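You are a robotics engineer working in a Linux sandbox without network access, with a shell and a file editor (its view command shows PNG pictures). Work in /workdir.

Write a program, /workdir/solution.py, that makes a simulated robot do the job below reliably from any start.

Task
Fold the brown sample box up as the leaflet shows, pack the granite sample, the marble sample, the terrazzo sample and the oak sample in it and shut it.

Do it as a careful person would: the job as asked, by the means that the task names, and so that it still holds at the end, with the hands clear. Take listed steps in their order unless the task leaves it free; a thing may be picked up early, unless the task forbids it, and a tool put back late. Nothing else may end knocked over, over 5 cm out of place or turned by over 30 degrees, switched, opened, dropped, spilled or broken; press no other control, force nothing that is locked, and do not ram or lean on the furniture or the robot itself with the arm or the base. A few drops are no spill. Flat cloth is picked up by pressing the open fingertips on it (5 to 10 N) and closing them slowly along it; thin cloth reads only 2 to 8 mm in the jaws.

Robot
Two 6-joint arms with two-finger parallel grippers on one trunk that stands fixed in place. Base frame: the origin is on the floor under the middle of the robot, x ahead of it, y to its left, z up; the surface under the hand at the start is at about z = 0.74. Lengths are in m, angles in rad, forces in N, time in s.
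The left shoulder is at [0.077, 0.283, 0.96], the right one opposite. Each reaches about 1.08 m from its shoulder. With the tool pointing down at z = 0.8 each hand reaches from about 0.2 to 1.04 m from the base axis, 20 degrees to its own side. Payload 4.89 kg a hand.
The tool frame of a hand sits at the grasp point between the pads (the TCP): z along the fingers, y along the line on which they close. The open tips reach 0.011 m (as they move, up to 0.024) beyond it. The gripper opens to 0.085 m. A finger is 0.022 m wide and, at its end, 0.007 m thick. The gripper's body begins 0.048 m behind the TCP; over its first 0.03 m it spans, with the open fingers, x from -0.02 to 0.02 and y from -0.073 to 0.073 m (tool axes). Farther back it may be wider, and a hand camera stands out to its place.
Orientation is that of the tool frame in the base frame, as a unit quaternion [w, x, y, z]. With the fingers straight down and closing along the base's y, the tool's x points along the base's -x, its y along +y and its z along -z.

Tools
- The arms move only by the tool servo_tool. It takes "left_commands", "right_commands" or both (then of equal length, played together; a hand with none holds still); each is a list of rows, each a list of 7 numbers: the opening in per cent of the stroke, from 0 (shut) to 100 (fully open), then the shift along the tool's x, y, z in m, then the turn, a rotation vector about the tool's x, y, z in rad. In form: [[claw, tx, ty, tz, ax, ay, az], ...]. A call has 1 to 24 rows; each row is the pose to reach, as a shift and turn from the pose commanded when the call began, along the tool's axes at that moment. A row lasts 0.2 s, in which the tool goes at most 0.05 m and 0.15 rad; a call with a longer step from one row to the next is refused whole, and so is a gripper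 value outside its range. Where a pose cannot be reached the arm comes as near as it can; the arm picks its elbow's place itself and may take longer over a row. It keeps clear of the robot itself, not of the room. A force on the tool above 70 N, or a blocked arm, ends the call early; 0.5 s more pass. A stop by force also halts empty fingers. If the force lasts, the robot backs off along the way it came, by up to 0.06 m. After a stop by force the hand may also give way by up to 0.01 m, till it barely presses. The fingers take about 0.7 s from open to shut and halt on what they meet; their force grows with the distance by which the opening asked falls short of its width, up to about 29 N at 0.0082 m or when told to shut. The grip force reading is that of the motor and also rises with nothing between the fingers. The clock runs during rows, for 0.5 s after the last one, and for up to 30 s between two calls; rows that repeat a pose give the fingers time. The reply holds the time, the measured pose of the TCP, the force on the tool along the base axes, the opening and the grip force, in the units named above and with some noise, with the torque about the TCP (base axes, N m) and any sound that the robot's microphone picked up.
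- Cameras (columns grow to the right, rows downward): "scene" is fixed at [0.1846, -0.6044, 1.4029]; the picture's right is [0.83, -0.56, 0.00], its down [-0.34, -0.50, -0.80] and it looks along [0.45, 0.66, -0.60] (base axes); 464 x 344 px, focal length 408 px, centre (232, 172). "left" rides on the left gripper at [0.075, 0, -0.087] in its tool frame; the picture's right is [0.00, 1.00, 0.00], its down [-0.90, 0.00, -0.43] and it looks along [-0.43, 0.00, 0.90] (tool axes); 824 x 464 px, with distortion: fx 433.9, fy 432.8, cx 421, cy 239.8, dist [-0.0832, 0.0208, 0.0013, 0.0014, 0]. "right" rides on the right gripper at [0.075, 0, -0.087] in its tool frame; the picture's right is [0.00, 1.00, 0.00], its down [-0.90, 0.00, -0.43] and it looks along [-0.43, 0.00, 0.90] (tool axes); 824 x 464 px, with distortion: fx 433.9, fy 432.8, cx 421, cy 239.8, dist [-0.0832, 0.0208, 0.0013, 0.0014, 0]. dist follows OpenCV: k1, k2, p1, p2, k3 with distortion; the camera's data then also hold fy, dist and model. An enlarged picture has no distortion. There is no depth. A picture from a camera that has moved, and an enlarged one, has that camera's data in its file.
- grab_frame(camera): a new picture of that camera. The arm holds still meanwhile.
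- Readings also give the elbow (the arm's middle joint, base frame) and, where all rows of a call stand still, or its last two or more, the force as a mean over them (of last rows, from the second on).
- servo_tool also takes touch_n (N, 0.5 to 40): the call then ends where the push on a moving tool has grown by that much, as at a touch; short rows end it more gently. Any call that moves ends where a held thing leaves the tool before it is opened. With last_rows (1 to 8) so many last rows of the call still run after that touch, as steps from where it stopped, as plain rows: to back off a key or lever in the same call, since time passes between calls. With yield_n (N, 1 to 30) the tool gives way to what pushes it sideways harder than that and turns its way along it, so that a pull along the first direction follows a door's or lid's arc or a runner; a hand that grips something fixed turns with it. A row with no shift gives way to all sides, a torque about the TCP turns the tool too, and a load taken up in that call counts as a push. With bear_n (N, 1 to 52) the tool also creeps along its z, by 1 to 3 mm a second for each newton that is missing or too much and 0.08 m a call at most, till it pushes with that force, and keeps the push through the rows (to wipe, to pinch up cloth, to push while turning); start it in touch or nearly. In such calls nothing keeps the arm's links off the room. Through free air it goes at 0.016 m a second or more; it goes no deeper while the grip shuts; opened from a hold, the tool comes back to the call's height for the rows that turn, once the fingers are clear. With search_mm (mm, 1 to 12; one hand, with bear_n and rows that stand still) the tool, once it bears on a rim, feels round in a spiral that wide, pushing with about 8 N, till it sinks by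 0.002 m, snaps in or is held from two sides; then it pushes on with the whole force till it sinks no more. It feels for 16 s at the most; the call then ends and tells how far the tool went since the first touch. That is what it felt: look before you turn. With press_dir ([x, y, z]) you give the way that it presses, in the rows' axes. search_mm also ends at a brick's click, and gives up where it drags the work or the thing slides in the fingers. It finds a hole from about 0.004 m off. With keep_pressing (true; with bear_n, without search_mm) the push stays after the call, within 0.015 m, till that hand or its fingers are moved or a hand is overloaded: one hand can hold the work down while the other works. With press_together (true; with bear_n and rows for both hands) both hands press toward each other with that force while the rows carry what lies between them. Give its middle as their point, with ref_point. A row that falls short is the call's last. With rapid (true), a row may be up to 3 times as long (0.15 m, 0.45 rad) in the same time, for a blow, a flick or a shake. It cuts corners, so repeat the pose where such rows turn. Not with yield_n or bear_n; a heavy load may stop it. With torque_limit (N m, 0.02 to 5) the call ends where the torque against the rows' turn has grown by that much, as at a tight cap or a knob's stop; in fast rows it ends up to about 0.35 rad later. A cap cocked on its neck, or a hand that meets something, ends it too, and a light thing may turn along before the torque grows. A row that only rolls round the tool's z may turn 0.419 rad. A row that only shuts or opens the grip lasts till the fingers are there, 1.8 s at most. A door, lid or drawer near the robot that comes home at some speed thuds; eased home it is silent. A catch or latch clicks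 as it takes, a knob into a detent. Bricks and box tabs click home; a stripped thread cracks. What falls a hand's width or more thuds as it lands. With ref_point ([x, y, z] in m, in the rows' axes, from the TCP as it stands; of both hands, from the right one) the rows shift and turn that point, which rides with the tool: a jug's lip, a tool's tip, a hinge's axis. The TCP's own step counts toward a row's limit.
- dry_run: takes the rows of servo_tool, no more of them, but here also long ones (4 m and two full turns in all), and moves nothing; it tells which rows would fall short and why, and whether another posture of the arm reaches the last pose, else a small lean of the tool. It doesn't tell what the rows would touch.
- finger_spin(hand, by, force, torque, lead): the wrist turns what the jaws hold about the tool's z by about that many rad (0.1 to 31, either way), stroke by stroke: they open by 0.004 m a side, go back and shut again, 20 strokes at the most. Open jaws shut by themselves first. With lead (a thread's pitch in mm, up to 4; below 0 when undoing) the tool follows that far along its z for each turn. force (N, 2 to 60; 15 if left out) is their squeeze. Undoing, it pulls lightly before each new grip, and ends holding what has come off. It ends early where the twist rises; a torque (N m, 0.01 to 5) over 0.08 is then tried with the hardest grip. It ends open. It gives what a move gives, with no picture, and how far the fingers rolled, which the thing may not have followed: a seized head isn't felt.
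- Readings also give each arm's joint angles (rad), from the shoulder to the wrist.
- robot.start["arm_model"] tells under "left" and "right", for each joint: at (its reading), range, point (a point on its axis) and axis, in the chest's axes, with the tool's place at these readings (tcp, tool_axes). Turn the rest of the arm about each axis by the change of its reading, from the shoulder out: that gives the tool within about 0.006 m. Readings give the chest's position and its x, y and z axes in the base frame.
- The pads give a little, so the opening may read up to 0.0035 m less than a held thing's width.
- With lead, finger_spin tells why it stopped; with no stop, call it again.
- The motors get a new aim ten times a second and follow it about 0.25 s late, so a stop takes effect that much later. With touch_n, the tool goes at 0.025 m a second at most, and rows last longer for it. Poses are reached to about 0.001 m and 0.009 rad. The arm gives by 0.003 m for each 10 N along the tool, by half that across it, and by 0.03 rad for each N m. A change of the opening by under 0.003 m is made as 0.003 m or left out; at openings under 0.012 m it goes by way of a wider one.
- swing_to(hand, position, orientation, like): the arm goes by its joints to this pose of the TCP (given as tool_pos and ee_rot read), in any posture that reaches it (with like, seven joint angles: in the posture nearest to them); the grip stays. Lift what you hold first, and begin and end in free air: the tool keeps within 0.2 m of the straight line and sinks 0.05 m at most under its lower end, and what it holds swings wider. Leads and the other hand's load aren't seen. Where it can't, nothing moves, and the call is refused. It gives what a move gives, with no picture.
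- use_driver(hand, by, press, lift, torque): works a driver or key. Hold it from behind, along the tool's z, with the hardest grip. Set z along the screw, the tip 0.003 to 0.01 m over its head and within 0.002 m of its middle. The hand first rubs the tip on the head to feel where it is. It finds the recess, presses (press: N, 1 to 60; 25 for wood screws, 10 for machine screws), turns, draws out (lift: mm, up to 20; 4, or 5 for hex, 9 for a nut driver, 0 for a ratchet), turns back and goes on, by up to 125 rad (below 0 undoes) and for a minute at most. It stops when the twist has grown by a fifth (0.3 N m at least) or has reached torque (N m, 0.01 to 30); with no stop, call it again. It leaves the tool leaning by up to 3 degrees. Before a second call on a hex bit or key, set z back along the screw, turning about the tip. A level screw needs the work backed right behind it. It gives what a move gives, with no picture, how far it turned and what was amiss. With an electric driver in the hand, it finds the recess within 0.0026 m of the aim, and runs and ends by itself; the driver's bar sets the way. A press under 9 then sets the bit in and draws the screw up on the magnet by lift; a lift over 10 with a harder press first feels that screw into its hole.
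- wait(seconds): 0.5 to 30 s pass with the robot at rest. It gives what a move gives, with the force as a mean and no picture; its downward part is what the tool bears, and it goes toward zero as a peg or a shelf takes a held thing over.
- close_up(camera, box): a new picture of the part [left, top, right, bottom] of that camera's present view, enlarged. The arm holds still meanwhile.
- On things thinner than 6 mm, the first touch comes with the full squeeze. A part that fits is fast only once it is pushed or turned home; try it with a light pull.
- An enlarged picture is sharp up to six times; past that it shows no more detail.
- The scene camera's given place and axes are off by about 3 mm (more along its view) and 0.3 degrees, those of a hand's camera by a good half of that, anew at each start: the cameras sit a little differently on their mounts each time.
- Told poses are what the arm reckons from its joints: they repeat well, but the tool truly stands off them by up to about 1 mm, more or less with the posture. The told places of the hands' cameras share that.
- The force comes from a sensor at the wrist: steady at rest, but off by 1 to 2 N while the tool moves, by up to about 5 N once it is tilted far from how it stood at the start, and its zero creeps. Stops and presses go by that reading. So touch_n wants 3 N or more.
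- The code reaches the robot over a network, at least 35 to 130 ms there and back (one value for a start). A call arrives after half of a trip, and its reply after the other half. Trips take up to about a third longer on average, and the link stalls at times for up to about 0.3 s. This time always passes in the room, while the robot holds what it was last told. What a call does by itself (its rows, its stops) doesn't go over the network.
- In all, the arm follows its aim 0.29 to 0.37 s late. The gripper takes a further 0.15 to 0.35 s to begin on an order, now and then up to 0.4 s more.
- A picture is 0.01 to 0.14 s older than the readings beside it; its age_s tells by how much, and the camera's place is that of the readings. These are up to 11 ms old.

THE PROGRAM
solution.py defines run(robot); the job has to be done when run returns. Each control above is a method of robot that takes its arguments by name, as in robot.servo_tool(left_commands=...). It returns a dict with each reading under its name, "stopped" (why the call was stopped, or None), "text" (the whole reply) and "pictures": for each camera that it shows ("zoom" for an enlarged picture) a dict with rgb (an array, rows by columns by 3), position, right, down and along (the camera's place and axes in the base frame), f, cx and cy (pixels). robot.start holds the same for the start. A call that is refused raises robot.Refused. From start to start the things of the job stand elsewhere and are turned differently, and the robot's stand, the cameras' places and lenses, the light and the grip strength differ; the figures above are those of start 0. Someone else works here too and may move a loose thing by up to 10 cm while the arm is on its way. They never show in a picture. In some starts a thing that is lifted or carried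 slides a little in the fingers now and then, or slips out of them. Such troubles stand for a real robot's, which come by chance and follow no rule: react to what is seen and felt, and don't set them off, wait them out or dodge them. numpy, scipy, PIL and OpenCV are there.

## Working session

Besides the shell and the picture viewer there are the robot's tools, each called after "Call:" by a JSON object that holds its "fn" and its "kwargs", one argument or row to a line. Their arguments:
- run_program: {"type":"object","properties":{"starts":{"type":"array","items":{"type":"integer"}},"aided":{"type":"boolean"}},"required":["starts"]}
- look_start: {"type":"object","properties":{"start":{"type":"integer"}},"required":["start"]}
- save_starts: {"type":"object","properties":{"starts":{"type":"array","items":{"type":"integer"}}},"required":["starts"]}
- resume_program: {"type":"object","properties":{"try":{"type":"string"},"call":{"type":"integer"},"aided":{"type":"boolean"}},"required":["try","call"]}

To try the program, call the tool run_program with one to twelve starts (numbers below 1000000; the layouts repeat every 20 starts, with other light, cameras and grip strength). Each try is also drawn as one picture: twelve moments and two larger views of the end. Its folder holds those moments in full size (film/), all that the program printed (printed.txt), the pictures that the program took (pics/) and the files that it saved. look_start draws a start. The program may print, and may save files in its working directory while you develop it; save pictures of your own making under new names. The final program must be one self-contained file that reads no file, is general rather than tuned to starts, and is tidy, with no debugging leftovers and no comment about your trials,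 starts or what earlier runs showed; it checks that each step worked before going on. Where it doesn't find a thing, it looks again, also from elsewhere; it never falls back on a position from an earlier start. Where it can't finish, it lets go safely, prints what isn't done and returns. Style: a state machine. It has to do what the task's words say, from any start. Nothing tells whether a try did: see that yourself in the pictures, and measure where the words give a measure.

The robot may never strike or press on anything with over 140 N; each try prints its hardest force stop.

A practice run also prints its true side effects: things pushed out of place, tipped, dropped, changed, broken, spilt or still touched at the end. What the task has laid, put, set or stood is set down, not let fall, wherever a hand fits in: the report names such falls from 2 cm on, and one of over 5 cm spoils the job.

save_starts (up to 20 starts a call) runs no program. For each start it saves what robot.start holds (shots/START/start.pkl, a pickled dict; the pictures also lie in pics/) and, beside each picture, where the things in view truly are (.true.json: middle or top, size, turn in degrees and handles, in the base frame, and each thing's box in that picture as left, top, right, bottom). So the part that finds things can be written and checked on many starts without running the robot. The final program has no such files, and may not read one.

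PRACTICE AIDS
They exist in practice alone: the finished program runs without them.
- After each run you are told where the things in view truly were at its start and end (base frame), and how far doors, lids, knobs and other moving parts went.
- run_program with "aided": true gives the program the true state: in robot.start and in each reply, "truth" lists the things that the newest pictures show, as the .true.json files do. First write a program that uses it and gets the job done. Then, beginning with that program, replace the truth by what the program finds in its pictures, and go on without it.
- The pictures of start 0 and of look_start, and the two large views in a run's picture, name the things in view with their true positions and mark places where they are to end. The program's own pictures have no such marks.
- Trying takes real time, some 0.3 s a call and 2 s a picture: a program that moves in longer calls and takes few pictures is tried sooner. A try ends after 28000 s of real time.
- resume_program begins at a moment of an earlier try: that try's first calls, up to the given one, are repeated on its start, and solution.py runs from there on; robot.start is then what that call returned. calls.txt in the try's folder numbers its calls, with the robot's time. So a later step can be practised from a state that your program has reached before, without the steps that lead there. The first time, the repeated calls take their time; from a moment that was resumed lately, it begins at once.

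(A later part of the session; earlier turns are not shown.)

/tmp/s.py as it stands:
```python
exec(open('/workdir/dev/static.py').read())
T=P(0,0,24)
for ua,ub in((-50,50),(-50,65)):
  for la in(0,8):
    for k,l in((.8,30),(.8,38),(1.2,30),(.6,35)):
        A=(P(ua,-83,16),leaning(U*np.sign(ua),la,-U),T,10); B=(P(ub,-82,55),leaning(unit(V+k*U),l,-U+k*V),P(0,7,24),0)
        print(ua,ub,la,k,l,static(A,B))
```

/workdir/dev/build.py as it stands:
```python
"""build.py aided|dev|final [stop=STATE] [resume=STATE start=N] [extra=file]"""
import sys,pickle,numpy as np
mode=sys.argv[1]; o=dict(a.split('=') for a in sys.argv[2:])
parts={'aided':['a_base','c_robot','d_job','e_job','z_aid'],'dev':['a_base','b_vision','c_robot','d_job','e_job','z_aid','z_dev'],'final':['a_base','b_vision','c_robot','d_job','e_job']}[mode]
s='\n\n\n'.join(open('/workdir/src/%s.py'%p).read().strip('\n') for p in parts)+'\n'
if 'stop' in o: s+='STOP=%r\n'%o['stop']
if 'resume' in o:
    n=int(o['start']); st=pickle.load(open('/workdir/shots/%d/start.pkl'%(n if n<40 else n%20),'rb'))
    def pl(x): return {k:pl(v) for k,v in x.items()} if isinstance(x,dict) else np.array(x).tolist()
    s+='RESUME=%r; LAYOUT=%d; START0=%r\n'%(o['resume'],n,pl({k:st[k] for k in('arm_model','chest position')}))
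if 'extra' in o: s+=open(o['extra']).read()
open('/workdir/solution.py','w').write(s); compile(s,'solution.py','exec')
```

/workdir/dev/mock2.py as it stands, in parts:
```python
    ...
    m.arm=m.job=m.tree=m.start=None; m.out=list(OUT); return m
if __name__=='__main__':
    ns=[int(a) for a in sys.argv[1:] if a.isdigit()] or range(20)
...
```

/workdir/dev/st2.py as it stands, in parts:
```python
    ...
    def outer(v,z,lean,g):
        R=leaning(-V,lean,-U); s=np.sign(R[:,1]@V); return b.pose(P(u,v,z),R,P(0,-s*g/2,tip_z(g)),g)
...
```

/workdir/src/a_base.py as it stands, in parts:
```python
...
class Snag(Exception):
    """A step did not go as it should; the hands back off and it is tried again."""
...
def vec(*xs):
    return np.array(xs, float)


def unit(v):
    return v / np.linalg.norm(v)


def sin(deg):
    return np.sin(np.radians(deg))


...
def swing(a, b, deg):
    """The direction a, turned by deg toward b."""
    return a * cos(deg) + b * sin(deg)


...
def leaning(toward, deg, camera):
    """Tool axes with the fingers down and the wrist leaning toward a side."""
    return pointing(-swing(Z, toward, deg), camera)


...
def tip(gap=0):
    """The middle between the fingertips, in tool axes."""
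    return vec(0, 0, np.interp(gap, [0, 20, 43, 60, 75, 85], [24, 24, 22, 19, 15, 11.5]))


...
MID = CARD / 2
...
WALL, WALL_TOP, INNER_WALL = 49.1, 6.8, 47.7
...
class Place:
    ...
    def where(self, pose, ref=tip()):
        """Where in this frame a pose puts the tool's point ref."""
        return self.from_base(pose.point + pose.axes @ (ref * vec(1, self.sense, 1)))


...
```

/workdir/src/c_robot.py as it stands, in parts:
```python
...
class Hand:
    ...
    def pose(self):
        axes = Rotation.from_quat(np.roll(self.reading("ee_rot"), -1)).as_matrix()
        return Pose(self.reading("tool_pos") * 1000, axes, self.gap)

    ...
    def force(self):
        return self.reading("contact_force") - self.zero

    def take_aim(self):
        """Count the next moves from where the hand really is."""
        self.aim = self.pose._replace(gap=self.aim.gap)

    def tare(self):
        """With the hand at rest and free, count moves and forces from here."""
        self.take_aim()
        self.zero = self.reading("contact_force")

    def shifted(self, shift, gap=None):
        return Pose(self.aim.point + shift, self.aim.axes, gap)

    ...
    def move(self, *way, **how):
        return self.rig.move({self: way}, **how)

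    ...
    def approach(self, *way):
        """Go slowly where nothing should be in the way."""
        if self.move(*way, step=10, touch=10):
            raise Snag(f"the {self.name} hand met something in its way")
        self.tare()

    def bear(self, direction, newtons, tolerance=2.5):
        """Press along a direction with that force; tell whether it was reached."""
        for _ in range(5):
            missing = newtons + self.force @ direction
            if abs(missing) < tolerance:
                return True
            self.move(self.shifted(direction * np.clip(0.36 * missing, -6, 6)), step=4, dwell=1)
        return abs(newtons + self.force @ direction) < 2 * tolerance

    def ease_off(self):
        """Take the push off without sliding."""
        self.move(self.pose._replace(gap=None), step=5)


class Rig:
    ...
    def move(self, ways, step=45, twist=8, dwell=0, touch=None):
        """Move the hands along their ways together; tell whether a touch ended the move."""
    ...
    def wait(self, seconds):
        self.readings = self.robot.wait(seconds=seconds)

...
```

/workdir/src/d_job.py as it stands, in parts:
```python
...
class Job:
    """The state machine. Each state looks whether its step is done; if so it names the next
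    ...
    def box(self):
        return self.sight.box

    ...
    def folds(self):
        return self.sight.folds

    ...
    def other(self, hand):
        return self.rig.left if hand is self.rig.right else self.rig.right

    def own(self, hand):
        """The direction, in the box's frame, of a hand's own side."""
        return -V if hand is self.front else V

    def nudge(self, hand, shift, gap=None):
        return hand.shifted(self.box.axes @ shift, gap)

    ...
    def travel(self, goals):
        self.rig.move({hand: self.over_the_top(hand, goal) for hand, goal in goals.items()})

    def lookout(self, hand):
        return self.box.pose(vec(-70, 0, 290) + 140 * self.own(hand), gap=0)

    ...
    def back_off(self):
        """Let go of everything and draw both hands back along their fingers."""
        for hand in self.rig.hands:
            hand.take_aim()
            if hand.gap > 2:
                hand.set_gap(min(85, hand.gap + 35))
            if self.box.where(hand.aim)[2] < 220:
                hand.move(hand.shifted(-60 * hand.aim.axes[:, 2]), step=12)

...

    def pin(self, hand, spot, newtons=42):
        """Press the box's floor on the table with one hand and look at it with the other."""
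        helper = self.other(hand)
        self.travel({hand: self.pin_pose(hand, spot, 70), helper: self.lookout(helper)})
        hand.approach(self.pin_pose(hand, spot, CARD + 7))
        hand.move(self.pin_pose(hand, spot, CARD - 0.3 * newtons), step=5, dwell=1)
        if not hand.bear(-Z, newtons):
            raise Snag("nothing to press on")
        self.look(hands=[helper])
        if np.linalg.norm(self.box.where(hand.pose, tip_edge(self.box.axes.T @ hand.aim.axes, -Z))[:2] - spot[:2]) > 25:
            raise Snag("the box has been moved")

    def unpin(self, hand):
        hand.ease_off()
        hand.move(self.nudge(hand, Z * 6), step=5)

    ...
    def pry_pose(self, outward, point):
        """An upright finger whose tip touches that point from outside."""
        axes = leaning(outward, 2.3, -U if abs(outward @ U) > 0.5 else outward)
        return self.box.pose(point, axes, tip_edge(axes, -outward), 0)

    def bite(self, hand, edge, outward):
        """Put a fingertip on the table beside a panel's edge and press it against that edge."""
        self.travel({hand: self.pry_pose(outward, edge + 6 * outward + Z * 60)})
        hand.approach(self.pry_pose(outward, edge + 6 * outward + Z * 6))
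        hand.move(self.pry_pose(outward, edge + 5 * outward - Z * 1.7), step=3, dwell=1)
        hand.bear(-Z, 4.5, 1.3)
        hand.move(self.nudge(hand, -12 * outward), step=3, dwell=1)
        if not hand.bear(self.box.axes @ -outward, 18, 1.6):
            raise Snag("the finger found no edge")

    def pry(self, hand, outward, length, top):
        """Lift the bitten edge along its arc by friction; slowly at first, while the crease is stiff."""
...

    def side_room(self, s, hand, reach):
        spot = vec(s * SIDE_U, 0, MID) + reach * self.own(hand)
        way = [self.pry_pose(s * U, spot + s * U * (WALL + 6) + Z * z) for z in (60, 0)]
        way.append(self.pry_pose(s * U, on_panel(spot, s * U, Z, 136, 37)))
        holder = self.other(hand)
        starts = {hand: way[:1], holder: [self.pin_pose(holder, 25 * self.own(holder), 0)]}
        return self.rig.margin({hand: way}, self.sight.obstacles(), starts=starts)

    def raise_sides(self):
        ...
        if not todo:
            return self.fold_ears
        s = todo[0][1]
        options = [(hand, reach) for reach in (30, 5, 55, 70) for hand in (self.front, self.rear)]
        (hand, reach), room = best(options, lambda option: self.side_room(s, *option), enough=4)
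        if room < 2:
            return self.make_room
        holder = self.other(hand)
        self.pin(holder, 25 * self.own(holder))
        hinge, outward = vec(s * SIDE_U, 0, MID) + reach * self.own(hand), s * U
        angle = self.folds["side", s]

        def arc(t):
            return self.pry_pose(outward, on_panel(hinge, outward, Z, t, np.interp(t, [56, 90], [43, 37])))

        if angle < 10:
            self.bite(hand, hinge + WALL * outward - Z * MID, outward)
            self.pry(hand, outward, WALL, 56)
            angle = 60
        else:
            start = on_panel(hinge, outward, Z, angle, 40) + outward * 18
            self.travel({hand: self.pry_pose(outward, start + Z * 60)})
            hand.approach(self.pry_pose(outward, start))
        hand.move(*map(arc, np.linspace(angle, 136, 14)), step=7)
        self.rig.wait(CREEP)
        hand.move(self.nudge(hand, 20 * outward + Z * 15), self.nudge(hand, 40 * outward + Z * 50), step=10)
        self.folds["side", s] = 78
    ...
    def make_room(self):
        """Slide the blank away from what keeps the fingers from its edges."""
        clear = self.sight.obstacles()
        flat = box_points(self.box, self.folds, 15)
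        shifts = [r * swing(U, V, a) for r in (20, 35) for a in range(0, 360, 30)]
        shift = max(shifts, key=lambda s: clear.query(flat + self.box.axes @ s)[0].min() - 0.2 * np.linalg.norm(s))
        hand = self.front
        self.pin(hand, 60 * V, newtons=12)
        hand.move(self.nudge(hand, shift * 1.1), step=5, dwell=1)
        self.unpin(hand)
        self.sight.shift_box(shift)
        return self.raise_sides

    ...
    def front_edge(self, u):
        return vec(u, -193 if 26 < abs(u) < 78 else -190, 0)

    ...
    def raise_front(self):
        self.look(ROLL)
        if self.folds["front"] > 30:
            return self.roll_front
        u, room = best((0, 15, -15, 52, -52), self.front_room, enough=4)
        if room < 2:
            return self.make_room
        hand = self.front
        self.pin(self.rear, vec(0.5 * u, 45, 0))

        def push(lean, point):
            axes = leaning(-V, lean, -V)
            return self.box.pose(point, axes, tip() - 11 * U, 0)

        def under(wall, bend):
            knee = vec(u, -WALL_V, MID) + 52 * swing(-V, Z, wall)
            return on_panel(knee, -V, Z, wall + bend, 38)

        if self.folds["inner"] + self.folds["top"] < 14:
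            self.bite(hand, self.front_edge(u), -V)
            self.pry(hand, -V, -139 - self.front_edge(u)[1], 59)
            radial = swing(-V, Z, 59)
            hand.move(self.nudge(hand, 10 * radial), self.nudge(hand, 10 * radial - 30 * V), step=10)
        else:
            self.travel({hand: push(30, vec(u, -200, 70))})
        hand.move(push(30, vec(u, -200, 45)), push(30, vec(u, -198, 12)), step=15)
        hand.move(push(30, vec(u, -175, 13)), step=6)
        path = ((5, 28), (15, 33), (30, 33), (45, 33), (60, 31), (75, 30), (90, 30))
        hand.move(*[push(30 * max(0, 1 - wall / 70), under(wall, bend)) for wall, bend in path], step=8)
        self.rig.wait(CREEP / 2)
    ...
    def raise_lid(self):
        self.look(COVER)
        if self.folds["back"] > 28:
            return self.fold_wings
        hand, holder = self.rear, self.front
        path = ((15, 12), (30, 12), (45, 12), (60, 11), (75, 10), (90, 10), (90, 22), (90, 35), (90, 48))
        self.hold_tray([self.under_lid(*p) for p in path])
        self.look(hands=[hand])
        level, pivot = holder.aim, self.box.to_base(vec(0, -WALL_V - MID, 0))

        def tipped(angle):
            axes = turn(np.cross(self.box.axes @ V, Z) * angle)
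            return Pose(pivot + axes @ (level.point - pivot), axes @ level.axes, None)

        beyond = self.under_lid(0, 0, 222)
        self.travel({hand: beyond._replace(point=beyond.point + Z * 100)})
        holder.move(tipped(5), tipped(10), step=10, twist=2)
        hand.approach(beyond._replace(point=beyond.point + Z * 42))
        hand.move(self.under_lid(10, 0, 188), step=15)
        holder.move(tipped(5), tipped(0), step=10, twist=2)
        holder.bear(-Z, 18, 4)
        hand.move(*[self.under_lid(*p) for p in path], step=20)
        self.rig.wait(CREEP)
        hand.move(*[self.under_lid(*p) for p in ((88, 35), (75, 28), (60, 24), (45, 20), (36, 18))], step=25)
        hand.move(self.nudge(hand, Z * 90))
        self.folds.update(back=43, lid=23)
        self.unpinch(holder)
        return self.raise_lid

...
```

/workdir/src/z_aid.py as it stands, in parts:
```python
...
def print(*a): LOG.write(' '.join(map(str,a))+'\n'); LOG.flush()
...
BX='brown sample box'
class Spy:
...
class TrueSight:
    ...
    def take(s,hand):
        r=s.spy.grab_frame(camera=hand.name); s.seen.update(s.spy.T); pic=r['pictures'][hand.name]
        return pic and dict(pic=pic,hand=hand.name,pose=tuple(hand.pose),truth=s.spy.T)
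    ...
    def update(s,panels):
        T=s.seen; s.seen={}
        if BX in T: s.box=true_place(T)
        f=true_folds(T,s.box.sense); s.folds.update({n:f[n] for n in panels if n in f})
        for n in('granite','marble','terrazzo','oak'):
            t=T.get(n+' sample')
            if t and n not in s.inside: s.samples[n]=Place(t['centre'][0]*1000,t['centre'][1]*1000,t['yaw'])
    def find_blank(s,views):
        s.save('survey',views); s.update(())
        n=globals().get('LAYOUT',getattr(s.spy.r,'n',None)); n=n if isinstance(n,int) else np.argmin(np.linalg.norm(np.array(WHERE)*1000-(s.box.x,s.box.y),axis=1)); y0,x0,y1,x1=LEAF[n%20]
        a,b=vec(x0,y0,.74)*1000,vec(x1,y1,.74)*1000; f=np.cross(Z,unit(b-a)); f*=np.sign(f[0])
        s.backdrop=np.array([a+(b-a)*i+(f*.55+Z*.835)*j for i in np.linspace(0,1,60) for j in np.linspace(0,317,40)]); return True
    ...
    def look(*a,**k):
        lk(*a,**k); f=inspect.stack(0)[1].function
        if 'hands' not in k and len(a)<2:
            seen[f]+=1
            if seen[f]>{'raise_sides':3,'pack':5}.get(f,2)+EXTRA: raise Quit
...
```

```bash
cd /workdir && python3 - <<'E'
p='src/d_job.py'; s=open(p).read()
s=s.replace('''            hand.take_aim()
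            if hand.gap > 2:''','''            hand.ease_off()
            if hand.gap > 2:''')
open(p,'w').write(s)
p='src/z_aid.py'; s=open(p).read()
s=s.replace("T=s.seen; s.seen={}","T=s.spy.last")
open(p,'w').write(s)
E
cat > dev/x1.py <<'E'
def run(robot):
    spy=Spy(robot); j=Job(spy); j.sight.find_blank([None]) if False else None
    for h in j.rig.hands: j.sight.take(h)
    j.sight.find_blank([None]); j.look()
    A,B=j.front,j.rear; j.pin(B,25*V,50)
    k=0
    def attempt(f,lean,face,dz,s=1,press=4.5):
        out=s*U; j.sight.update(())
        axes=leaning(out,lean,-U if face=='x' else -V)
        ref=tip()+(vec(11*s,0,0) if face=='x' else vec(0,7*np.sign((-out@axes)[1]),0))
        P=lambda p: j.box.pose(p,axes,ref,0); edge=vec(s*140.7,-30,0)
        A.move(P(edge+6*out+Z*20),P(edge+5*out+Z*4),dwell=1); A.tare()
        A.move(P(edge+4*out-Z*1.7),step=3,dwell=1); A.bear(-Z,press,1.3)
        z0=j.box.where(A.pose,ref)[2]
        A.move(j.nudge(A,-(4+f*.42)*out),step=3,dwell=1); A.bear(j.box.axes@-out,f,1.6)
        F=lambda: (A.force@j.box.axes)[[0,2]]*(s,1)
        ang=lambda: spy.last[BX+(' right side' if s*j.box.sense>0 else ' left side')]['now']
        w=j.box.where(A.pose,ref); o='f%d lean%g %s dz%g s%d pr%g: z0 %.1f u%.1f z%.1f F%s'%(f,lean,face,dz,s,press,z0,w[0]*s,w[2],F())
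        done=0
        for top in (7,14):
            n=int(np.ceil((top-done)/dz)); L=49.1-f*.36
            A.move(*[j.nudge(A,L*(swing(out,Z,t)-swing(out,Z,done))+Z*.4*(min(t,4)-min(done,4))) for t in np.linspace(done,top,n+1)[1:]],step=9); done=top
            w=j.box.where(A.pose,ref); o+=' | a%.1f slip%.1f F%s'%(ang(),w[2]-49.1*sin(ang()),F())
        j.rig.wait(2); w=j.box.where(A.pose,ref); o+=' | a%.1f slip%.1f F%s'%(ang(),w[2]-49.1*sin(ang()),F())
        print(o)
        A.move(j.nudge(A,out*14+Z*4),step=10)
    sets=[(f,l,'x',2) for f in(10,14,18,25) for l in(0,2.3,10)]+[(14,2.3,'x',.7),(14,2.3,'x',7),(14,-2,'x',2),(14,20,'x',2),(14,25,'y',2),(14,10,'y',2)]
    for p in sets:
        try: attempt(*p)
        except Snag as e: print(p,e)
E
python3 dev/build.py aided extra=dev/x1.py
```

```text
(no output)
```

Call:
{"fn": "run_program", "kwargs": {
  "starts": [16,1],
  "aided": true
}}

```text
start 16: the program ran to its end; ended at 298 s after 197 calls; force stops 0; side effects: sb box is still touched; picture: runs/032_start16/film.png
truly, at the start (base frame, m): brown sample box middle [0.535, -0.033, 0.741], turned 4.0 degrees; granite sample middle [0.609, 0.339, 0.75], turned -3.0 degrees; brown sample box inside top [0.535, -0.032, 0.743], turned 4.0 degrees; marble sample middle [0.678, 0.249, 0.75], turned 40.0 degrees; terrazzo sample middle [0.556, -0.441, 0.75], turned -10.0 degrees; oak sample middle [0.608, -0.315, 0.75], turned 70.0 degrees; brown sample box lid middle [0.519, 0.183, 0.741], turned to 0.0 degrees (shut 90.0, open 0.0); brown sample box inner wall middle [0.547, -0.2, 0.741], turned to 0.0 degrees (shut 90.0, open 0.0); brown sample box back wall middle [0.527, 0.078, 0.741], turned to -0.0 degrees (shut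 90.0, open 0.0); brown sample box right lid wing middle [0.625, 0.194, 0.741], turned to 0.0 degrees (shut 90.0, open 0.0); brown sample box wall top middle [0.545, -0.172, 0.741], turned to -0.0 degrees (shut 90.0, open 0.0); brown sample box right back ear middle [0.643, 0.085, 0.741], turned to 0.0 degrees (shut 90.0, open 0.0); brown sample box front wall middle [0.543, -0.144, 0.741], turned to -0.0 degrees (shut 90.0, open 0.0); brown sample box left lid wing middle [0.413, 0.179, 0.741], turned to 0.0 degrees (shut 90.0, open 0.0); brown sample box right front ear middle [0.659, -0.137, 0.741], turned to -0.0 degrees (shut 90.0, open 0.0); brown sample box left back ear middle [0.411, 0.068, 0.741], turned to 0.0 degrees (shut 90.0, open 0.0)
truly, at the end (base frame, m): brown sample box middle [0.535, -0.035, 0.741], turned 3.0 degrees; granite sample middle [0.609, 0.339, 0.75], turned -3.0 degrees; brown sample box inside top [0.535, -0.033, 0.743], turned 3.0 degrees; marble sample middle [0.679, 0.25, 0.75], turned 39.0 degrees; terrazzo sample middle [0.556, -0.441, 0.75], turned -10.0 degrees; oak sample middle [0.608, -0.315, 0.75], turned 70.0 degrees; brown sample box right side middle [0.651, -0.029, 0.741], turned to 0.1 degrees (shut 90.0, open 0.0); brown sample box back wall middle [0.53, 0.076, 0.742], turned to 0.2 degrees (shut 90.0, open 0.0); brown sample box right front ear middle [0.656, -0.142, 0.742], turned to 0.1 degrees (shut 90.0, open 0.0); brown sample box left side middle [0.419, -0.04, 0.742], turned to 0.3 degrees (shut 90.0, open 0.0); brown sample box front wall middle [0.54, -0.146, 0.742], turned to 0.0 degrees (shut 90.0, open 0.0); brown sample box right back ear middle [0.646, 0.081, 0.742], turned to 0.8 degrees (shut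 90.0, open 0.0); brown sample box left back ear middle [0.414, 0.07, 0.742], turned to 0.3 degrees (shut 90.0, open 0.0); brown sample box wall top middle [0.542, -0.174, 0.742], turned to -0.0 degrees (shut 90.0, open 0.0); leaflet middle [0.872, -0.045, 0.873], turned -98.0 degrees; brown sample box left front ear middle [0.425, -0.153, 0.742], turned to -0.0 degrees (shut 90.0, open 0.0)
truly, parts that move: brown sample box lid turns from 90 (shut) to 0 (open) degrees: 0 at the start, -0.3 to 0 on the way, -0.3 at the end; brown sample box inner wall turns from 90 (shut) to 0 (open) degrees: 0 at the start, 0 to 0 on the way, -0 at the end; brown sample box back wall turns from 90 (shut) to 0 (open) degrees: -0 at the start, -0 to 0.3 on the way, 0.2 at the end; brown sample box right lid wing turns from 90 (shut) to 0 (open) degrees: 0 at the start, 0 to 0 on the way, 0 at the end; brown sample box wall top turns from 90 (shut) to 0 (open) degrees: -0 at the start, -0 to -0 on the way, -0 at the end; brown sample box right back ear turns from 90 (shut) to 0 (open) degrees: 0 at the start, 0 to 0.8 on the way, 0.8 at the end; brown sample box front wall turns from 90 (shut) to 0 (open) degrees: -0 at the start, -0 to -0 on the way, 0 at the end; brown sample box left lid wing turns from 90 (shut) to 0 (open) degrees: 0 at the start, 0 to 0 on the way, 0 at the end

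start 1: the program ran to its end; ended at 289 s after 193 calls; force stops 0; side effects: sb box is still touched; picture: runs/032_start1/film.png
truly, at the start (base frame, m): brown sample box middle [0.496, 0.032, 0.741], turned -19.0 degrees; granite sample middle [0.506, 0.425, 0.75], turned 98.0 degrees; brown sample box inside top [0.496, 0.034, 0.743], turned -19.0 degrees; marble sample middle [0.755, 0.331, 0.75], turned 178.0 degrees; terrazzo sample middle [0.578, -0.289, 0.75], turned -79.0 degrees; oak sample middle [0.593, -0.389, 0.75], turned -126.0 degrees; brown sample box lid middle [0.565, 0.238, 0.741], turned to 0.0 degrees (shut 90.0, open 0.0); brown sample box lid flap middle [0.598, 0.334, 0.741], turned to 0.0 degrees (shut 90.0, open 0.0); brown sample box left lid wing middle [0.466, 0.275, 0.741], turned to 0.0 degrees (shut 90.0, open 0.0); brown sample box back wall middle [0.531, 0.138, 0.741], turned to -0.0 degrees (shut 90.0, open 0.0); brown sample box right lid wing middle [0.667, 0.207, 0.741], turned to 0.0 degrees (shut 90.0, open 0.0); brown sample box left back ear middle [0.421, 0.174, 0.741], turned to 0.0 degrees (shut 90.0, open 0.0); brown sample box right back ear middle [0.641, 0.1, 0.741], turned to 0.0 degrees (shut 90.0, open 0.0); brown sample box right front ear middle [0.569, -0.112, 0.741], turned to -0.0 degrees (shut 90.0, open 0.0); brown sample box inner wall middle [0.442, -0.126, 0.741], turned to 0.0 degrees (shut 90.0, open 0.0); brown sample box left side middle [0.386, 0.069, 0.741], turned to 0.0 degrees (shut 90.0, open 0.0)
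truly, at the end (base frame, m): brown sample box middle [0.497, 0.033, 0.741], turned -20.0 degrees; granite sample middle [0.506, 0.425, 0.75], turned 98.0 degrees; brown sample box inside top [0.497, 0.034, 0.743], turned -20.0 degrees; marble sample middle [0.755, 0.331, 0.75], turned 178.0 degrees; terrazzo sample middle [0.578, -0.289, 0.75], turned -79.0 degrees; oak sample middle [0.593, -0.389, 0.75], turned -126.0 degrees; brown sample box right side middle [0.606, -0.007, 0.741], turned to 0.1 degrees (shut 90.0, open 0.0); brown sample box back wall middle [0.535, 0.137, 0.741], turned to 0.2 degrees (shut 90.0, open 0.0); brown sample box right front ear middle [0.567, -0.113, 0.742], turned to 0.1 degrees (shut 90.0, open 0.0); brown sample box left side middle [0.387, 0.072, 0.742], turned to 0.3 degrees (shut 90.0, open 0.0); brown sample box front wall middle [0.459, -0.072, 0.742], turned to 0.0 degrees (shut 90.0, open 0.0); brown sample box right back ear middle [0.643, 0.097, 0.742], turned to 0.8 degrees (shut 90.0, open 0.0); brown sample box left back ear middle [0.425, 0.176, 0.742], turned to 0.3 degrees (shut 90.0, open 0.0); brown sample box wall top middle [0.449, -0.098, 0.742], turned to -0.0 degrees (shut 90.0, open 0.0); brown sample box left front ear middle [0.349, -0.033, 0.742], turned to -0.0 degrees (shut 90.0, open 0.0); brown sample box lid middle [0.571, 0.237, 0.742], turned to -0.2 degrees (shut 90.0, open 0.0)
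truly, parts that move: brown sample box lid turns from 90 (shut) to 0 (open) degrees: 0 at the start, -0.2 to 0 on the way, -0.2 at the end; brown sample box lid flap turns from 90 (shut) to 0 (open) degrees: 0 at the start, 0 to 0 on the way, 0 at the end; brown sample box left lid wing turns from 90 (shut) to 0 (open) degrees: 0 at the start, 0 to 0 on the way, 0 at the end; brown sample box back wall turns from 90 (shut) to 0 (open) degrees: -0 at the start, -0 to 0.2 on the way, 0.2 at the end; brown sample box right lid wing turns from 90 (shut) to 0 (open) degrees: 0 at the start, 0 to 0 on the way, 0 at the end; brown sample box left back ear turns from 90 (shut) to 0 (open) degrees: 0 at the start, 0 to 0.3 on the way, 0.3 at the end; brown sample box right back ear turns from 90 (shut) to 0 (open) degrees: 0 at the start, 0 to 0.8 on the way, 0.8 at the end; brown sample box right front ear turns from 90 (shut) to 0 (open) degrees: -0 at the start, -0 to 0.1 on the way, 0.1 at the end
```

```bash
cd /workdir; for n in 16 1; do cat runs/032_start$n/log.txt; done
```

```text
f10 lean0 x dz2 s1 pr4.5: z0 0.1 u141.0 z0.1 F[10.7  2.9] | a6.3 slip0.1 F[10.3 -1.6] | a13.2 slip-0.1 F[10.  -1.6] | a13.1 slip0.0 F[10.2 -1.5]
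f10 lean2.3 x dz2 s1 pr4.5: z0 0.7 u140.9 z0.6 F[9.9 2.8] | a5.6 slip0.6 F[10.6 -1.5] | a12.2 slip0.5 F[12.3 -2.4] | a12.2 slip0.6 F[10.4 -1.7]
f10 lean10 x dz2 s1 pr4.5: z0 3.7 u128.4 z5.0 F[5.4 5.9] | a0.1 slip8.5 F[ 0.2 -0.5] | a0.1 slip14.2 F[ 0.1 -0.2] | a0.1 slip14.2 F[ 0.1 -0.2]
f14 lean0 x dz2 s1 pr4.5: z0 -0.0 u140.3 z0.1 F[13.3  1.9] | a7.0 slip-0.4 F[13.7 -1.6] | a12.6 slip-0.1 F[13.3 -2.1] | a12.6 slip-0.1 F[13.1 -2.1]
f14 lean2.3 x dz2 s1 pr4.5: z0 0.9 u140.1 z1.0 F[13.7  1.8] | a5.9 slip0.8 F[13.7 -1.4] | a12.0 slip0.9 F[14.2 -2.4] | a12.1 slip0.9 F[13.9 -2.1]
f14 lean10 x dz2 s1 pr4.5: z0 3.8 u122.7 z5.6 F[7.  8.1] | a0.1 slip8.3 F[0.4 0. ] | a0.1 slip13.6 F[0.4 0.1] | a0.1 slip13.5 F[ 0.4 -0.1]
f18 lean0 x dz2 s1 pr4.5: z0 0.2 u140.2 z-0.1 F[17.9  0.9] | a6.7 slip-0.2 F[17.5 -1. ] | a13.0 slip-0.1 F[18.9 -0.8] | a13.0 slip-0.1 F[18.9 -0.6]
f18 lean2.3 x dz2 s1 pr4.5: z0 0.9 u140.1 z0.6 F[17.5  0.8] | a7.3 slip0.5 F[17.8 -1.3] | a13.1 slip0.7 F[17.2 -1.3] | a13.1 slip0.7 F[17.  -1.6]
f18 lean10 x dz2 s1 pr4.5: z0 3.6 u114.5 z6.3 F[5.5 7.8] | a0.1 slip7.6 F[ 0.1 -1.7] | a0.1 slip12.8 F[-0.2 -1.7] | a0.1 slip12.8 F[-0.1 -1.7]
f25 lean0 x dz2 s1 pr4.5: z0 0.1 u139.4 z0.3 F[24.1  1.1] | a7.0 slip-0.2 F[22.7 -0.5] | a13.3 slip-0.1 F[22.7  0.5] | a13.4 slip-0.2 F[22.4  0.5]
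f25 lean2.3 x dz2 s1 pr4.5: z0 0.7 u139.7 z0.7 F[25.3  1.6] | a7.1 slip0.5 F[22.9 -0.8] | a13.4 slip0.3 F[22.7 -0.6] | a13.4 slip0.3 F[22.5 -0.2]
f25 lean10 x dz2 s1 pr4.5: z0 3.9 u103.3 z6.4 F[4.6 8.4] | a0.1 slip7.9 F[-0.2  0.1] | a0.1 slip13.2 F[-0.4 -0.2] | a0.1 slip13.1 F[-0.4 -0.3]
f14 lean2.3 x dz0.7 s1 pr4.5: z0 0.8 u141.0 z0.9 F[13.5  2. ] | a6.4 slip0.8 F[14.4 -1.1] | a12.2 slip0.7 F[14.2 -1.4] | a12.2 slip0.8 F[14.  -1.6]
f14 lean2.3 x dz7 s1 pr4.5: z0 1.1 u141.0 z0.9 F[13.3  1.8] | a6.0 slip0.7 F[13.  -1.3] | a11.9 slip0.6 F[13.6 -1.8] | a12.4 slip0.6 F[13.7 -1.6]
f14 lean-2 x dz2 s1 pr4.5: z0 0.1 u140.8 z-0.1 F[14.7  1.4] | a7.0 slip-0.3 F[16.9 -0.8] | a13.5 slip-0.4 F[17.4 -1.2] | a13.5 slip-0.3 F[17.1 -0.7]
f14 lean20 x dz2 s1 pr4.5: z0 7.3 u128.1 z7.3 F[9.9 1.3] | a0.1 slip9.5 F[ 2.3 -8.1] | a0.1 slip14.5 F[ 1.5 -8.4] | a0.1 slip14.6 F[ 1.4 -8.3]
f14 lean25 y dz2 s1 pr4.5: z0 4.5 u134.1 z5.0 F[10.7  1.2] | a0.0 slip7.2 F[ 5.5 -7.9] | a0.1 slip10.4 F[  3.4 -11.7] | a0.1 slip10.5 F[  3.2 -11.5]
f14 lean10 y dz2 s1 pr4.5: z0 1.6 u132.5 z3.6 F[10.2  7.1] | a0.0 slip4.3 F[ 3.8 -3.5] | a0.1 slip8.2 F[ 2.  -6.6] | a0.1 slip8.2 F[ 2.  -6.6]
f10 lean0 x dz2 s1 pr4.5: z0 -0.2 u140.3 z-0.2 F[8.7 3.5] | a5.2 slip-0.3 F[10.3 -2.7] | a11.1 slip-0.3 F[10.7 -3.5] | a11.1 slip-0.3 F[11.3 -2.9]
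f10 lean2.3 x dz2 s1 pr4.5: z0 0.8 u140.3 z0.6 F[9.9 2.1] | a6.2 slip0.4 F[ 9.8 -2.6] | a0.4 slip10.5 F[ 0.3 -0.5] | a0.4 slip10.5 F[-0.3 -0.4]
f10 lean10 x dz2 s1 pr4.5: z0 3.4 u128.4 z4.6 F[6.  7.8] | a0.1 slip8.1 F[0.3 0.1] | a0.1 slip13.5 F[ 0.8 -0.4] | a0.1 slip13.4 F[ 0.5 -0.7]
f14 lean0 x dz2 s1 pr4.5: z0 -0.1 u140.0 z-0.4 F[14.5  1.8] | a6.0 slip-0.4 F[14.4 -1.9] | a12.2 slip-0.2 F[16.4 -2.4] | a12.4 slip-0.1 F[15.1 -2.8]
f14 lean2.3 x dz2 s1 pr4.5: z0 0.8 u139.8 z0.4 F[13.4  2. ] | a7.1 slip0.5 F[14.2 -1.9] | a12.2 slip0.9 F[13.8 -1.5] | a12.2 slip1.0 F[13.6 -0.9]
f14 lean10 x dz2 s1 pr4.5: z0 3.7 u122.5 z5.4 F[6.2 5.8] | a0.1 slip7.7 F[ 0.8 -1.7] | a0.1 slip13.2 F[ 0.7 -1.5] | a0.1 slip13.3 F[ 0.4 -1.8]
f18 lean0 x dz2 s1 pr4.5: z0 -0.1 u140.3 z-0.1 F[16.8  2.1] | a5.8 slip-0.3 F[17.  -1.2] | a12.0 slip-0.5 F[17.1 -1.8] | a12.0 slip-0.4 F[17.2 -1.5]
f18 lean2.3 x dz2 s1 pr4.5: z0 0.6 u140.0 z0.4 F[17.6  0.7] | a6.9 slip0.3 F[17.2 -1.6] | a12.7 slip0.1 F[16.6 -1.6] | a12.8 slip0.1 F[16.7 -1.4]
f18 lean10 x dz2 s1 pr4.5: z0 3.5 u113.0 z5.8 F[5.1 9.7] | a0.1 slip8.2 F[ 0.2 -0.4] | a0.1 slip13.3 F[-0.5 -0.8] | a0.1 slip13.3 F[-0.3 -0.6]
f25 lean0 x dz2 s1 pr4.5: z0 -0.2 u139.9 z-0.3 F[23.5  0. ] | a6.2 slip-0.4 F[22.4 -1.6] | a12.3 slip-0.3 F[21.9 -1.8] | a12.4 slip-0.4 F[21.1 -1.7]
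f25 lean2.3 x dz2 s1 pr4.5: z0 0.8 u140.0 z1.3 F[24.8 -0.1] | a7.7 slip0.8 F[22.8 -0.9] | a13.7 slip0.4 F[23.8  0. ] | a13.7 slip0.4 F[23.1  0. ]
f25 lean10 x dz2 s1 pr4.5: z0 3.6 u102.5 z5.9 F[4.6 8.5] | a0.1 slip8.6 F[ 0.1 -0.2] | a0.1 slip13.5 F[-0.4 -0.5] | a0.1 slip13.4 F[-0.6 -0.6]
f14 lean2.3 x dz0.7 s1 pr4.5: z0 0.7 u140.2 z0.5 F[14.6  1.8] | a6.1 slip0.5 F[15.3 -1.4] | a11.6 slip0.3 F[15.2 -2. ] | a11.7 slip0.3 F[15.  -2.2]
f14 lean2.3 x dz7 s1 pr4.5: z0 0.7 u140.5 z0.6 F[15.2  2.1] | a5.2 slip0.5 F[14.7 -1.3] | a11.2 slip0.3 F[15.7 -2.3] | a11.3 slip0.4 F[15.1 -2.1]
f14 lean-2 x dz2 s1 pr4.5: z0 -0.3 u140.4 z-0.3 F[14.9  2.2] | a6.5 slip-0.4 F[14.8 -2.3] | a12.7 slip-0.6 F[14.6 -2.6] | a12.7 slip-0.6 F[14.2 -2.6]
f14 lean20 x dz2 s1 pr4.5: z0 7.1 u126.1 z7.0 F[10.6  2.1] | a0.1 slip9.3 F[ 2.8 -5.4] | a0.1 slip13.9 F[-0.2 -7.6] | a0.1 slip14.0 F[-0.2 -7.7]
f14 lean25 y dz2 s1 pr4.5: z0 4.4 u130.3 z6.2 F[10.3  4.8] | a0.0 slip7.2 F[ 4.4 -6.5] | a0.1 slip11.3 F[ 2.5 -9.8] | a0.1 slip11.3 F[  2.4 -10.1]
f14 lean10 y dz2 s1 pr4.5: z0 1.6 u123.2 z3.8 F[5.7 8.3] | a0.1 slip4.5 F[-0.1 -3.2] | a0.1 slip9.0 F[-0.8 -4.4] | a0.1 slip9.0 F[-0.6 -4.6]
```

```bash
cd /workdir && python3 - <<'E'
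p='src/c_robot.py'; s=open(p).read()
a=s.index('    def bear(self'); b=s.index('    def ease_off')
s=s[:a]+'''    def bear(self, push, tolerance=2.5, alone=False):
        """Press with that force (if alone, with none across it); tell whether it was reached."""
        heed = np.eye(3) if alone else np.outer(unit(push), unit(push))
        for _ in range(5):
            missing = heed @ (push + self.force)
            if np.abs(missing).max() < tolerance:
                return True
            self.move(self.shifted(np.clip(0.36 * missing, -6, 6)), step=4, dwell=1)
        return np.abs(heed @ (push + self.force)).max() < 2 * tolerance

'''+s[b:]
open(p,'w').write(s)
p='src/d_job.py'; s=open(p).read()
def rep(a,b,c=1):
    global s
    assert s.count(a)>=1,a
    s=s.replace(a,b)
rep('''    def pin(self, hand, spot, newtons=42):
        """Press the box's floor on the table with one hand and look at it with the other."""''','''    def pin(self, hand, spot, newtons=46, brace=0 * U):
        """Press the box's floor on the table with one hand, braced to a side, and look at it with the other."""''')
rep("if not hand.bear(-Z, newtons):","if not hand.bear(self.box.axes @ brace - Z * newtons, 3.5, alone=True):")
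rep("axes = leaning(outward, 2.3,","axes = leaning(outward, -1,")
a=s.index('    def bite(self'); b=s.index('    def side_room')
s=s[:a]+'''    def pry(self, hand, hinge, outward, length, start, top):
        """Press a fingertip against a panel's edge and lift it along its arc by friction."""
        edge = hinge + length * swing(outward, Z, start)
        beside = vec(*edge[:2], max(0, edge[2] - 10)) + 6 * outward
        self.travel({hand: self.pry_pose(outward, beside + Z * 60)})
        hand.approach(self.pry_pose(outward, beside + Z * 6))
        hand.move(self.pry_pose(outward, beside - outward - Z * 1.7), step=3, dwell=1)
        if beside[2] == 0:
            hand.bear(-Z * 4.5, 1.3)
        hand.move(self.nudge(hand, -11 * outward), step=3, dwell=1)
        if start < 10 and not hand.bear(self.box.axes @ outward * -16, 1.6):
            raise Snag("the finger found no edge")

        def rise(angle):
            return (length - 6) * swing(outward, Z, angle) + Z * 0.4 * min(angle, 4)

        for end in [angle for angle in (20, 40) if start + 5 < angle] + [top]:
            hand.move(*[self.nudge(hand, rise(angle) - rise(start)) for angle in np.linspace(start, end, 8)[1:]], step=5)
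            start = end
            if end < 45 and hand.force @ self.box.axes @ swing(outward, Z, end) < 3:
                raise Snag("the edge slipped off the finger")

'''+s[b:]
rep("self.pin(holder, 25 * self.own(holder))","self.pin(holder, 25 * self.own(holder), brace=5 * s * U)")
rep('''        if angle < 10:
            self.bite(hand, hinge + WALL * outward - Z * MID, outward)
            self.pry(hand, outward, WALL, 56)
''','''        if angle < 45:
            self.pry(hand, hinge - Z * MID, outward, WALL, angle, 56)
''')
rep("self.pin(self.rear, vec(0.5 * u, 45, 0))","self.pin(self.rear, vec(0.5 * u, 45, 0), brace=-5 * V)")
rep('''            self.bite(hand, self.front_edge(u), -V)
            self.pry(hand, -V, -139 - self.front_edge(u)[1], 59)
''','''            self.pry(hand, vec(u, -139, 0), -V, -139 - self.front_edge(u)[1], self.folds["inner"] + self.folds["top"], 59)
''')
rep("holder.bear(-Z, 18, 4)","holder.bear(-Z * 18, 4)")
rep("self.pin(hand, 60 * V, newtons=12)","self.pin(hand, 60 * V, newtons=15)")
open(p,'w').write(s)
E
python3 dev/build.py aided; cat > dev/looks.py <<'E'
import sys,pickle,glob,cv2,numpy as np
def load(f):
    d=pickle.load(open(f,'rb'))
    for v in d['views']: v['pic']['rgb']=cv2.imdecode(np.frombuffer(v['pic']['rgb'],'u1'),1)
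    return d
def sheet(ims,cols=3,scale=.6):
    ims=[cv2.resize(i,None,fx=scale,fy=scale,interpolation=cv2.INTER_AREA) for i in ims]
    h=max(i.shape[0] for i in ims); w=max(i.shape[1] for i in ims); o=np.zeros((h*-(-len(ims)//cols),w*cols,3),'u1')
    for k,i in enumerate(ims): o[k//cols*h:k//cols*h+i.shape[0],k%cols*w:k%cols*w+i.shape[1]]=i
    return o
if __name__=='__main__':
    ims=[]
    for f in sys.argv[1:]:
        d=load(f)
        for v in d['views']:
            im=v['pic']['rgb'][...,::-1].copy(); cv2.putText(im,f[-7:-4]+' '+d['by']+' '+v['hand'],(5,22),0,.8,(0,255,255),2); ims.append(im)
    cv2.imwrite('/tmp/l.png',sheet(ims))
E
python3 dev/looks.py runs/031_start12/look00[1-4].pkl
```

```text
(no output)
```

View /tmp/l.png

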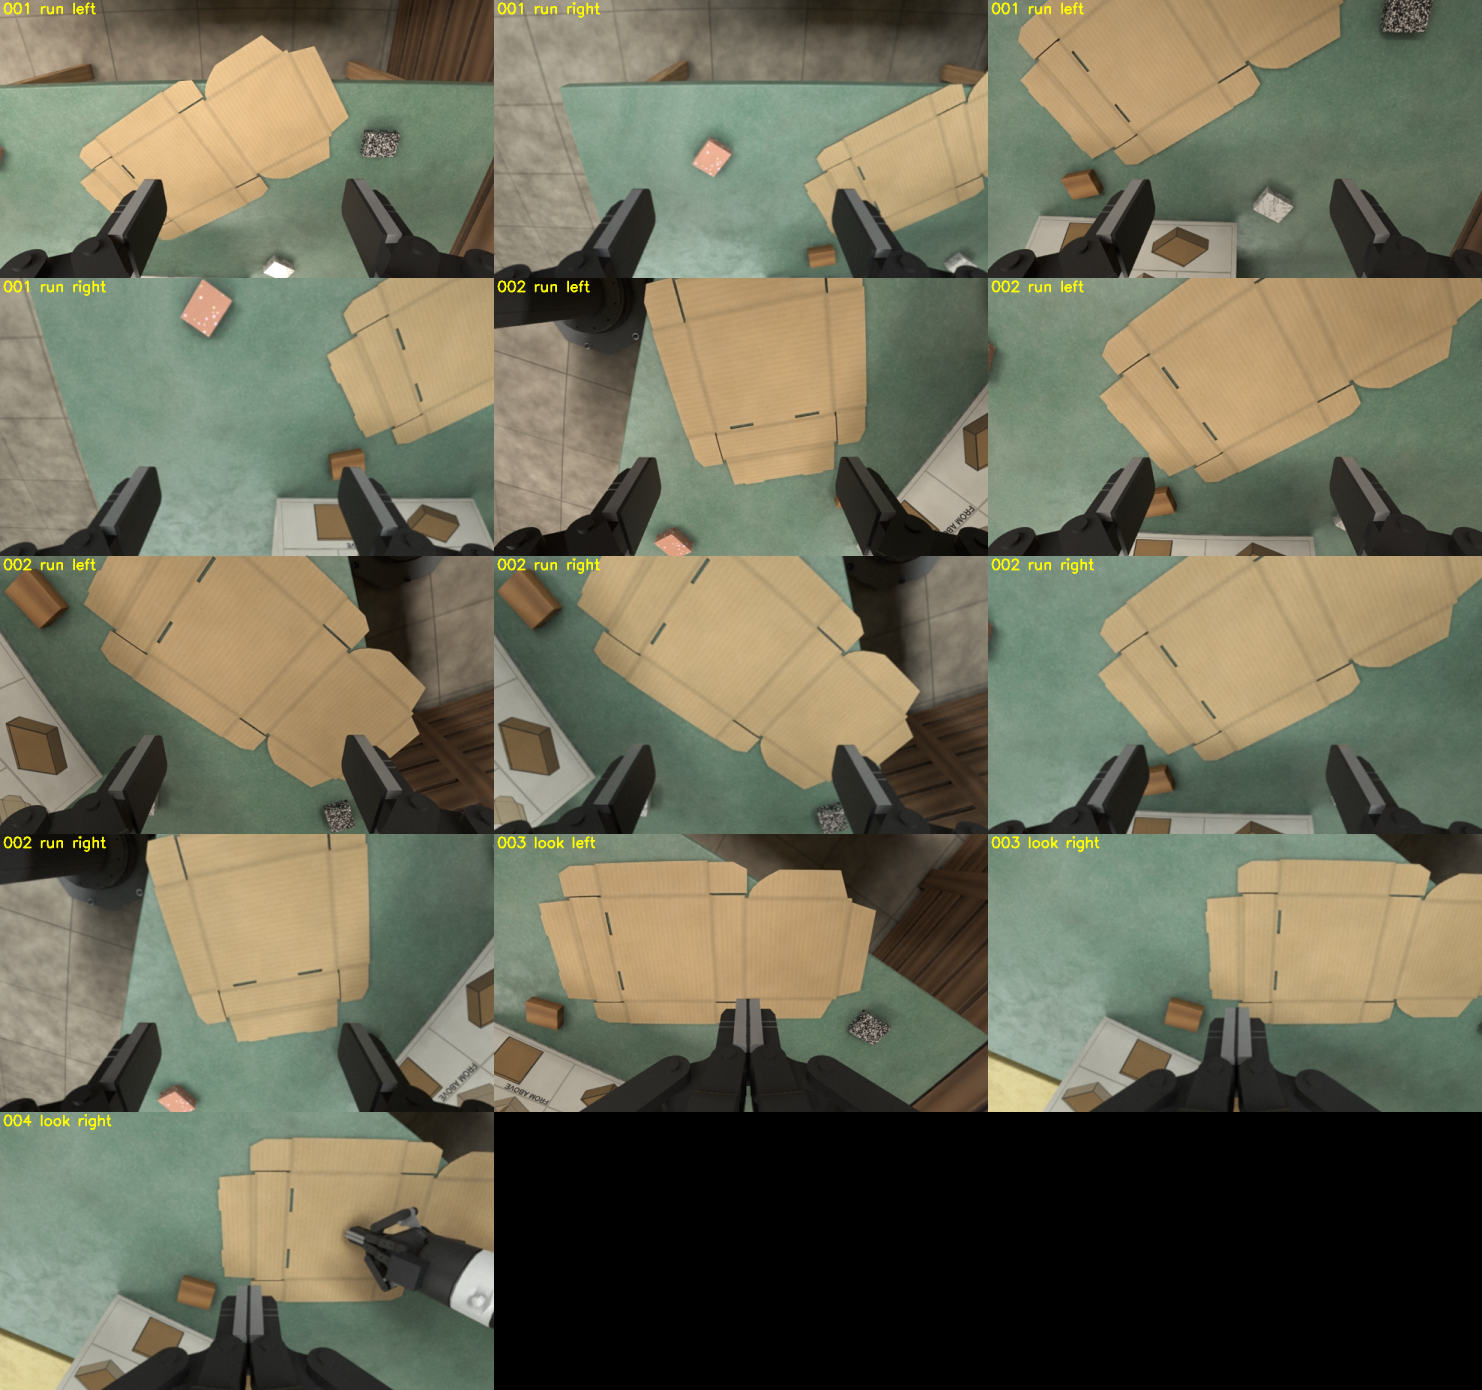

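```bash
cd /workdir && sed -i 's/return self.box.pose(vec(-70, 0, 290) + 140 \* self.own(hand), gap=0)/return self.box.pose(vec(-55, 0, 290) + 130 * self.own(hand), gap=85)/' src/d_job.py && python3 dev/build.py aided
```

```text
(no output)
```

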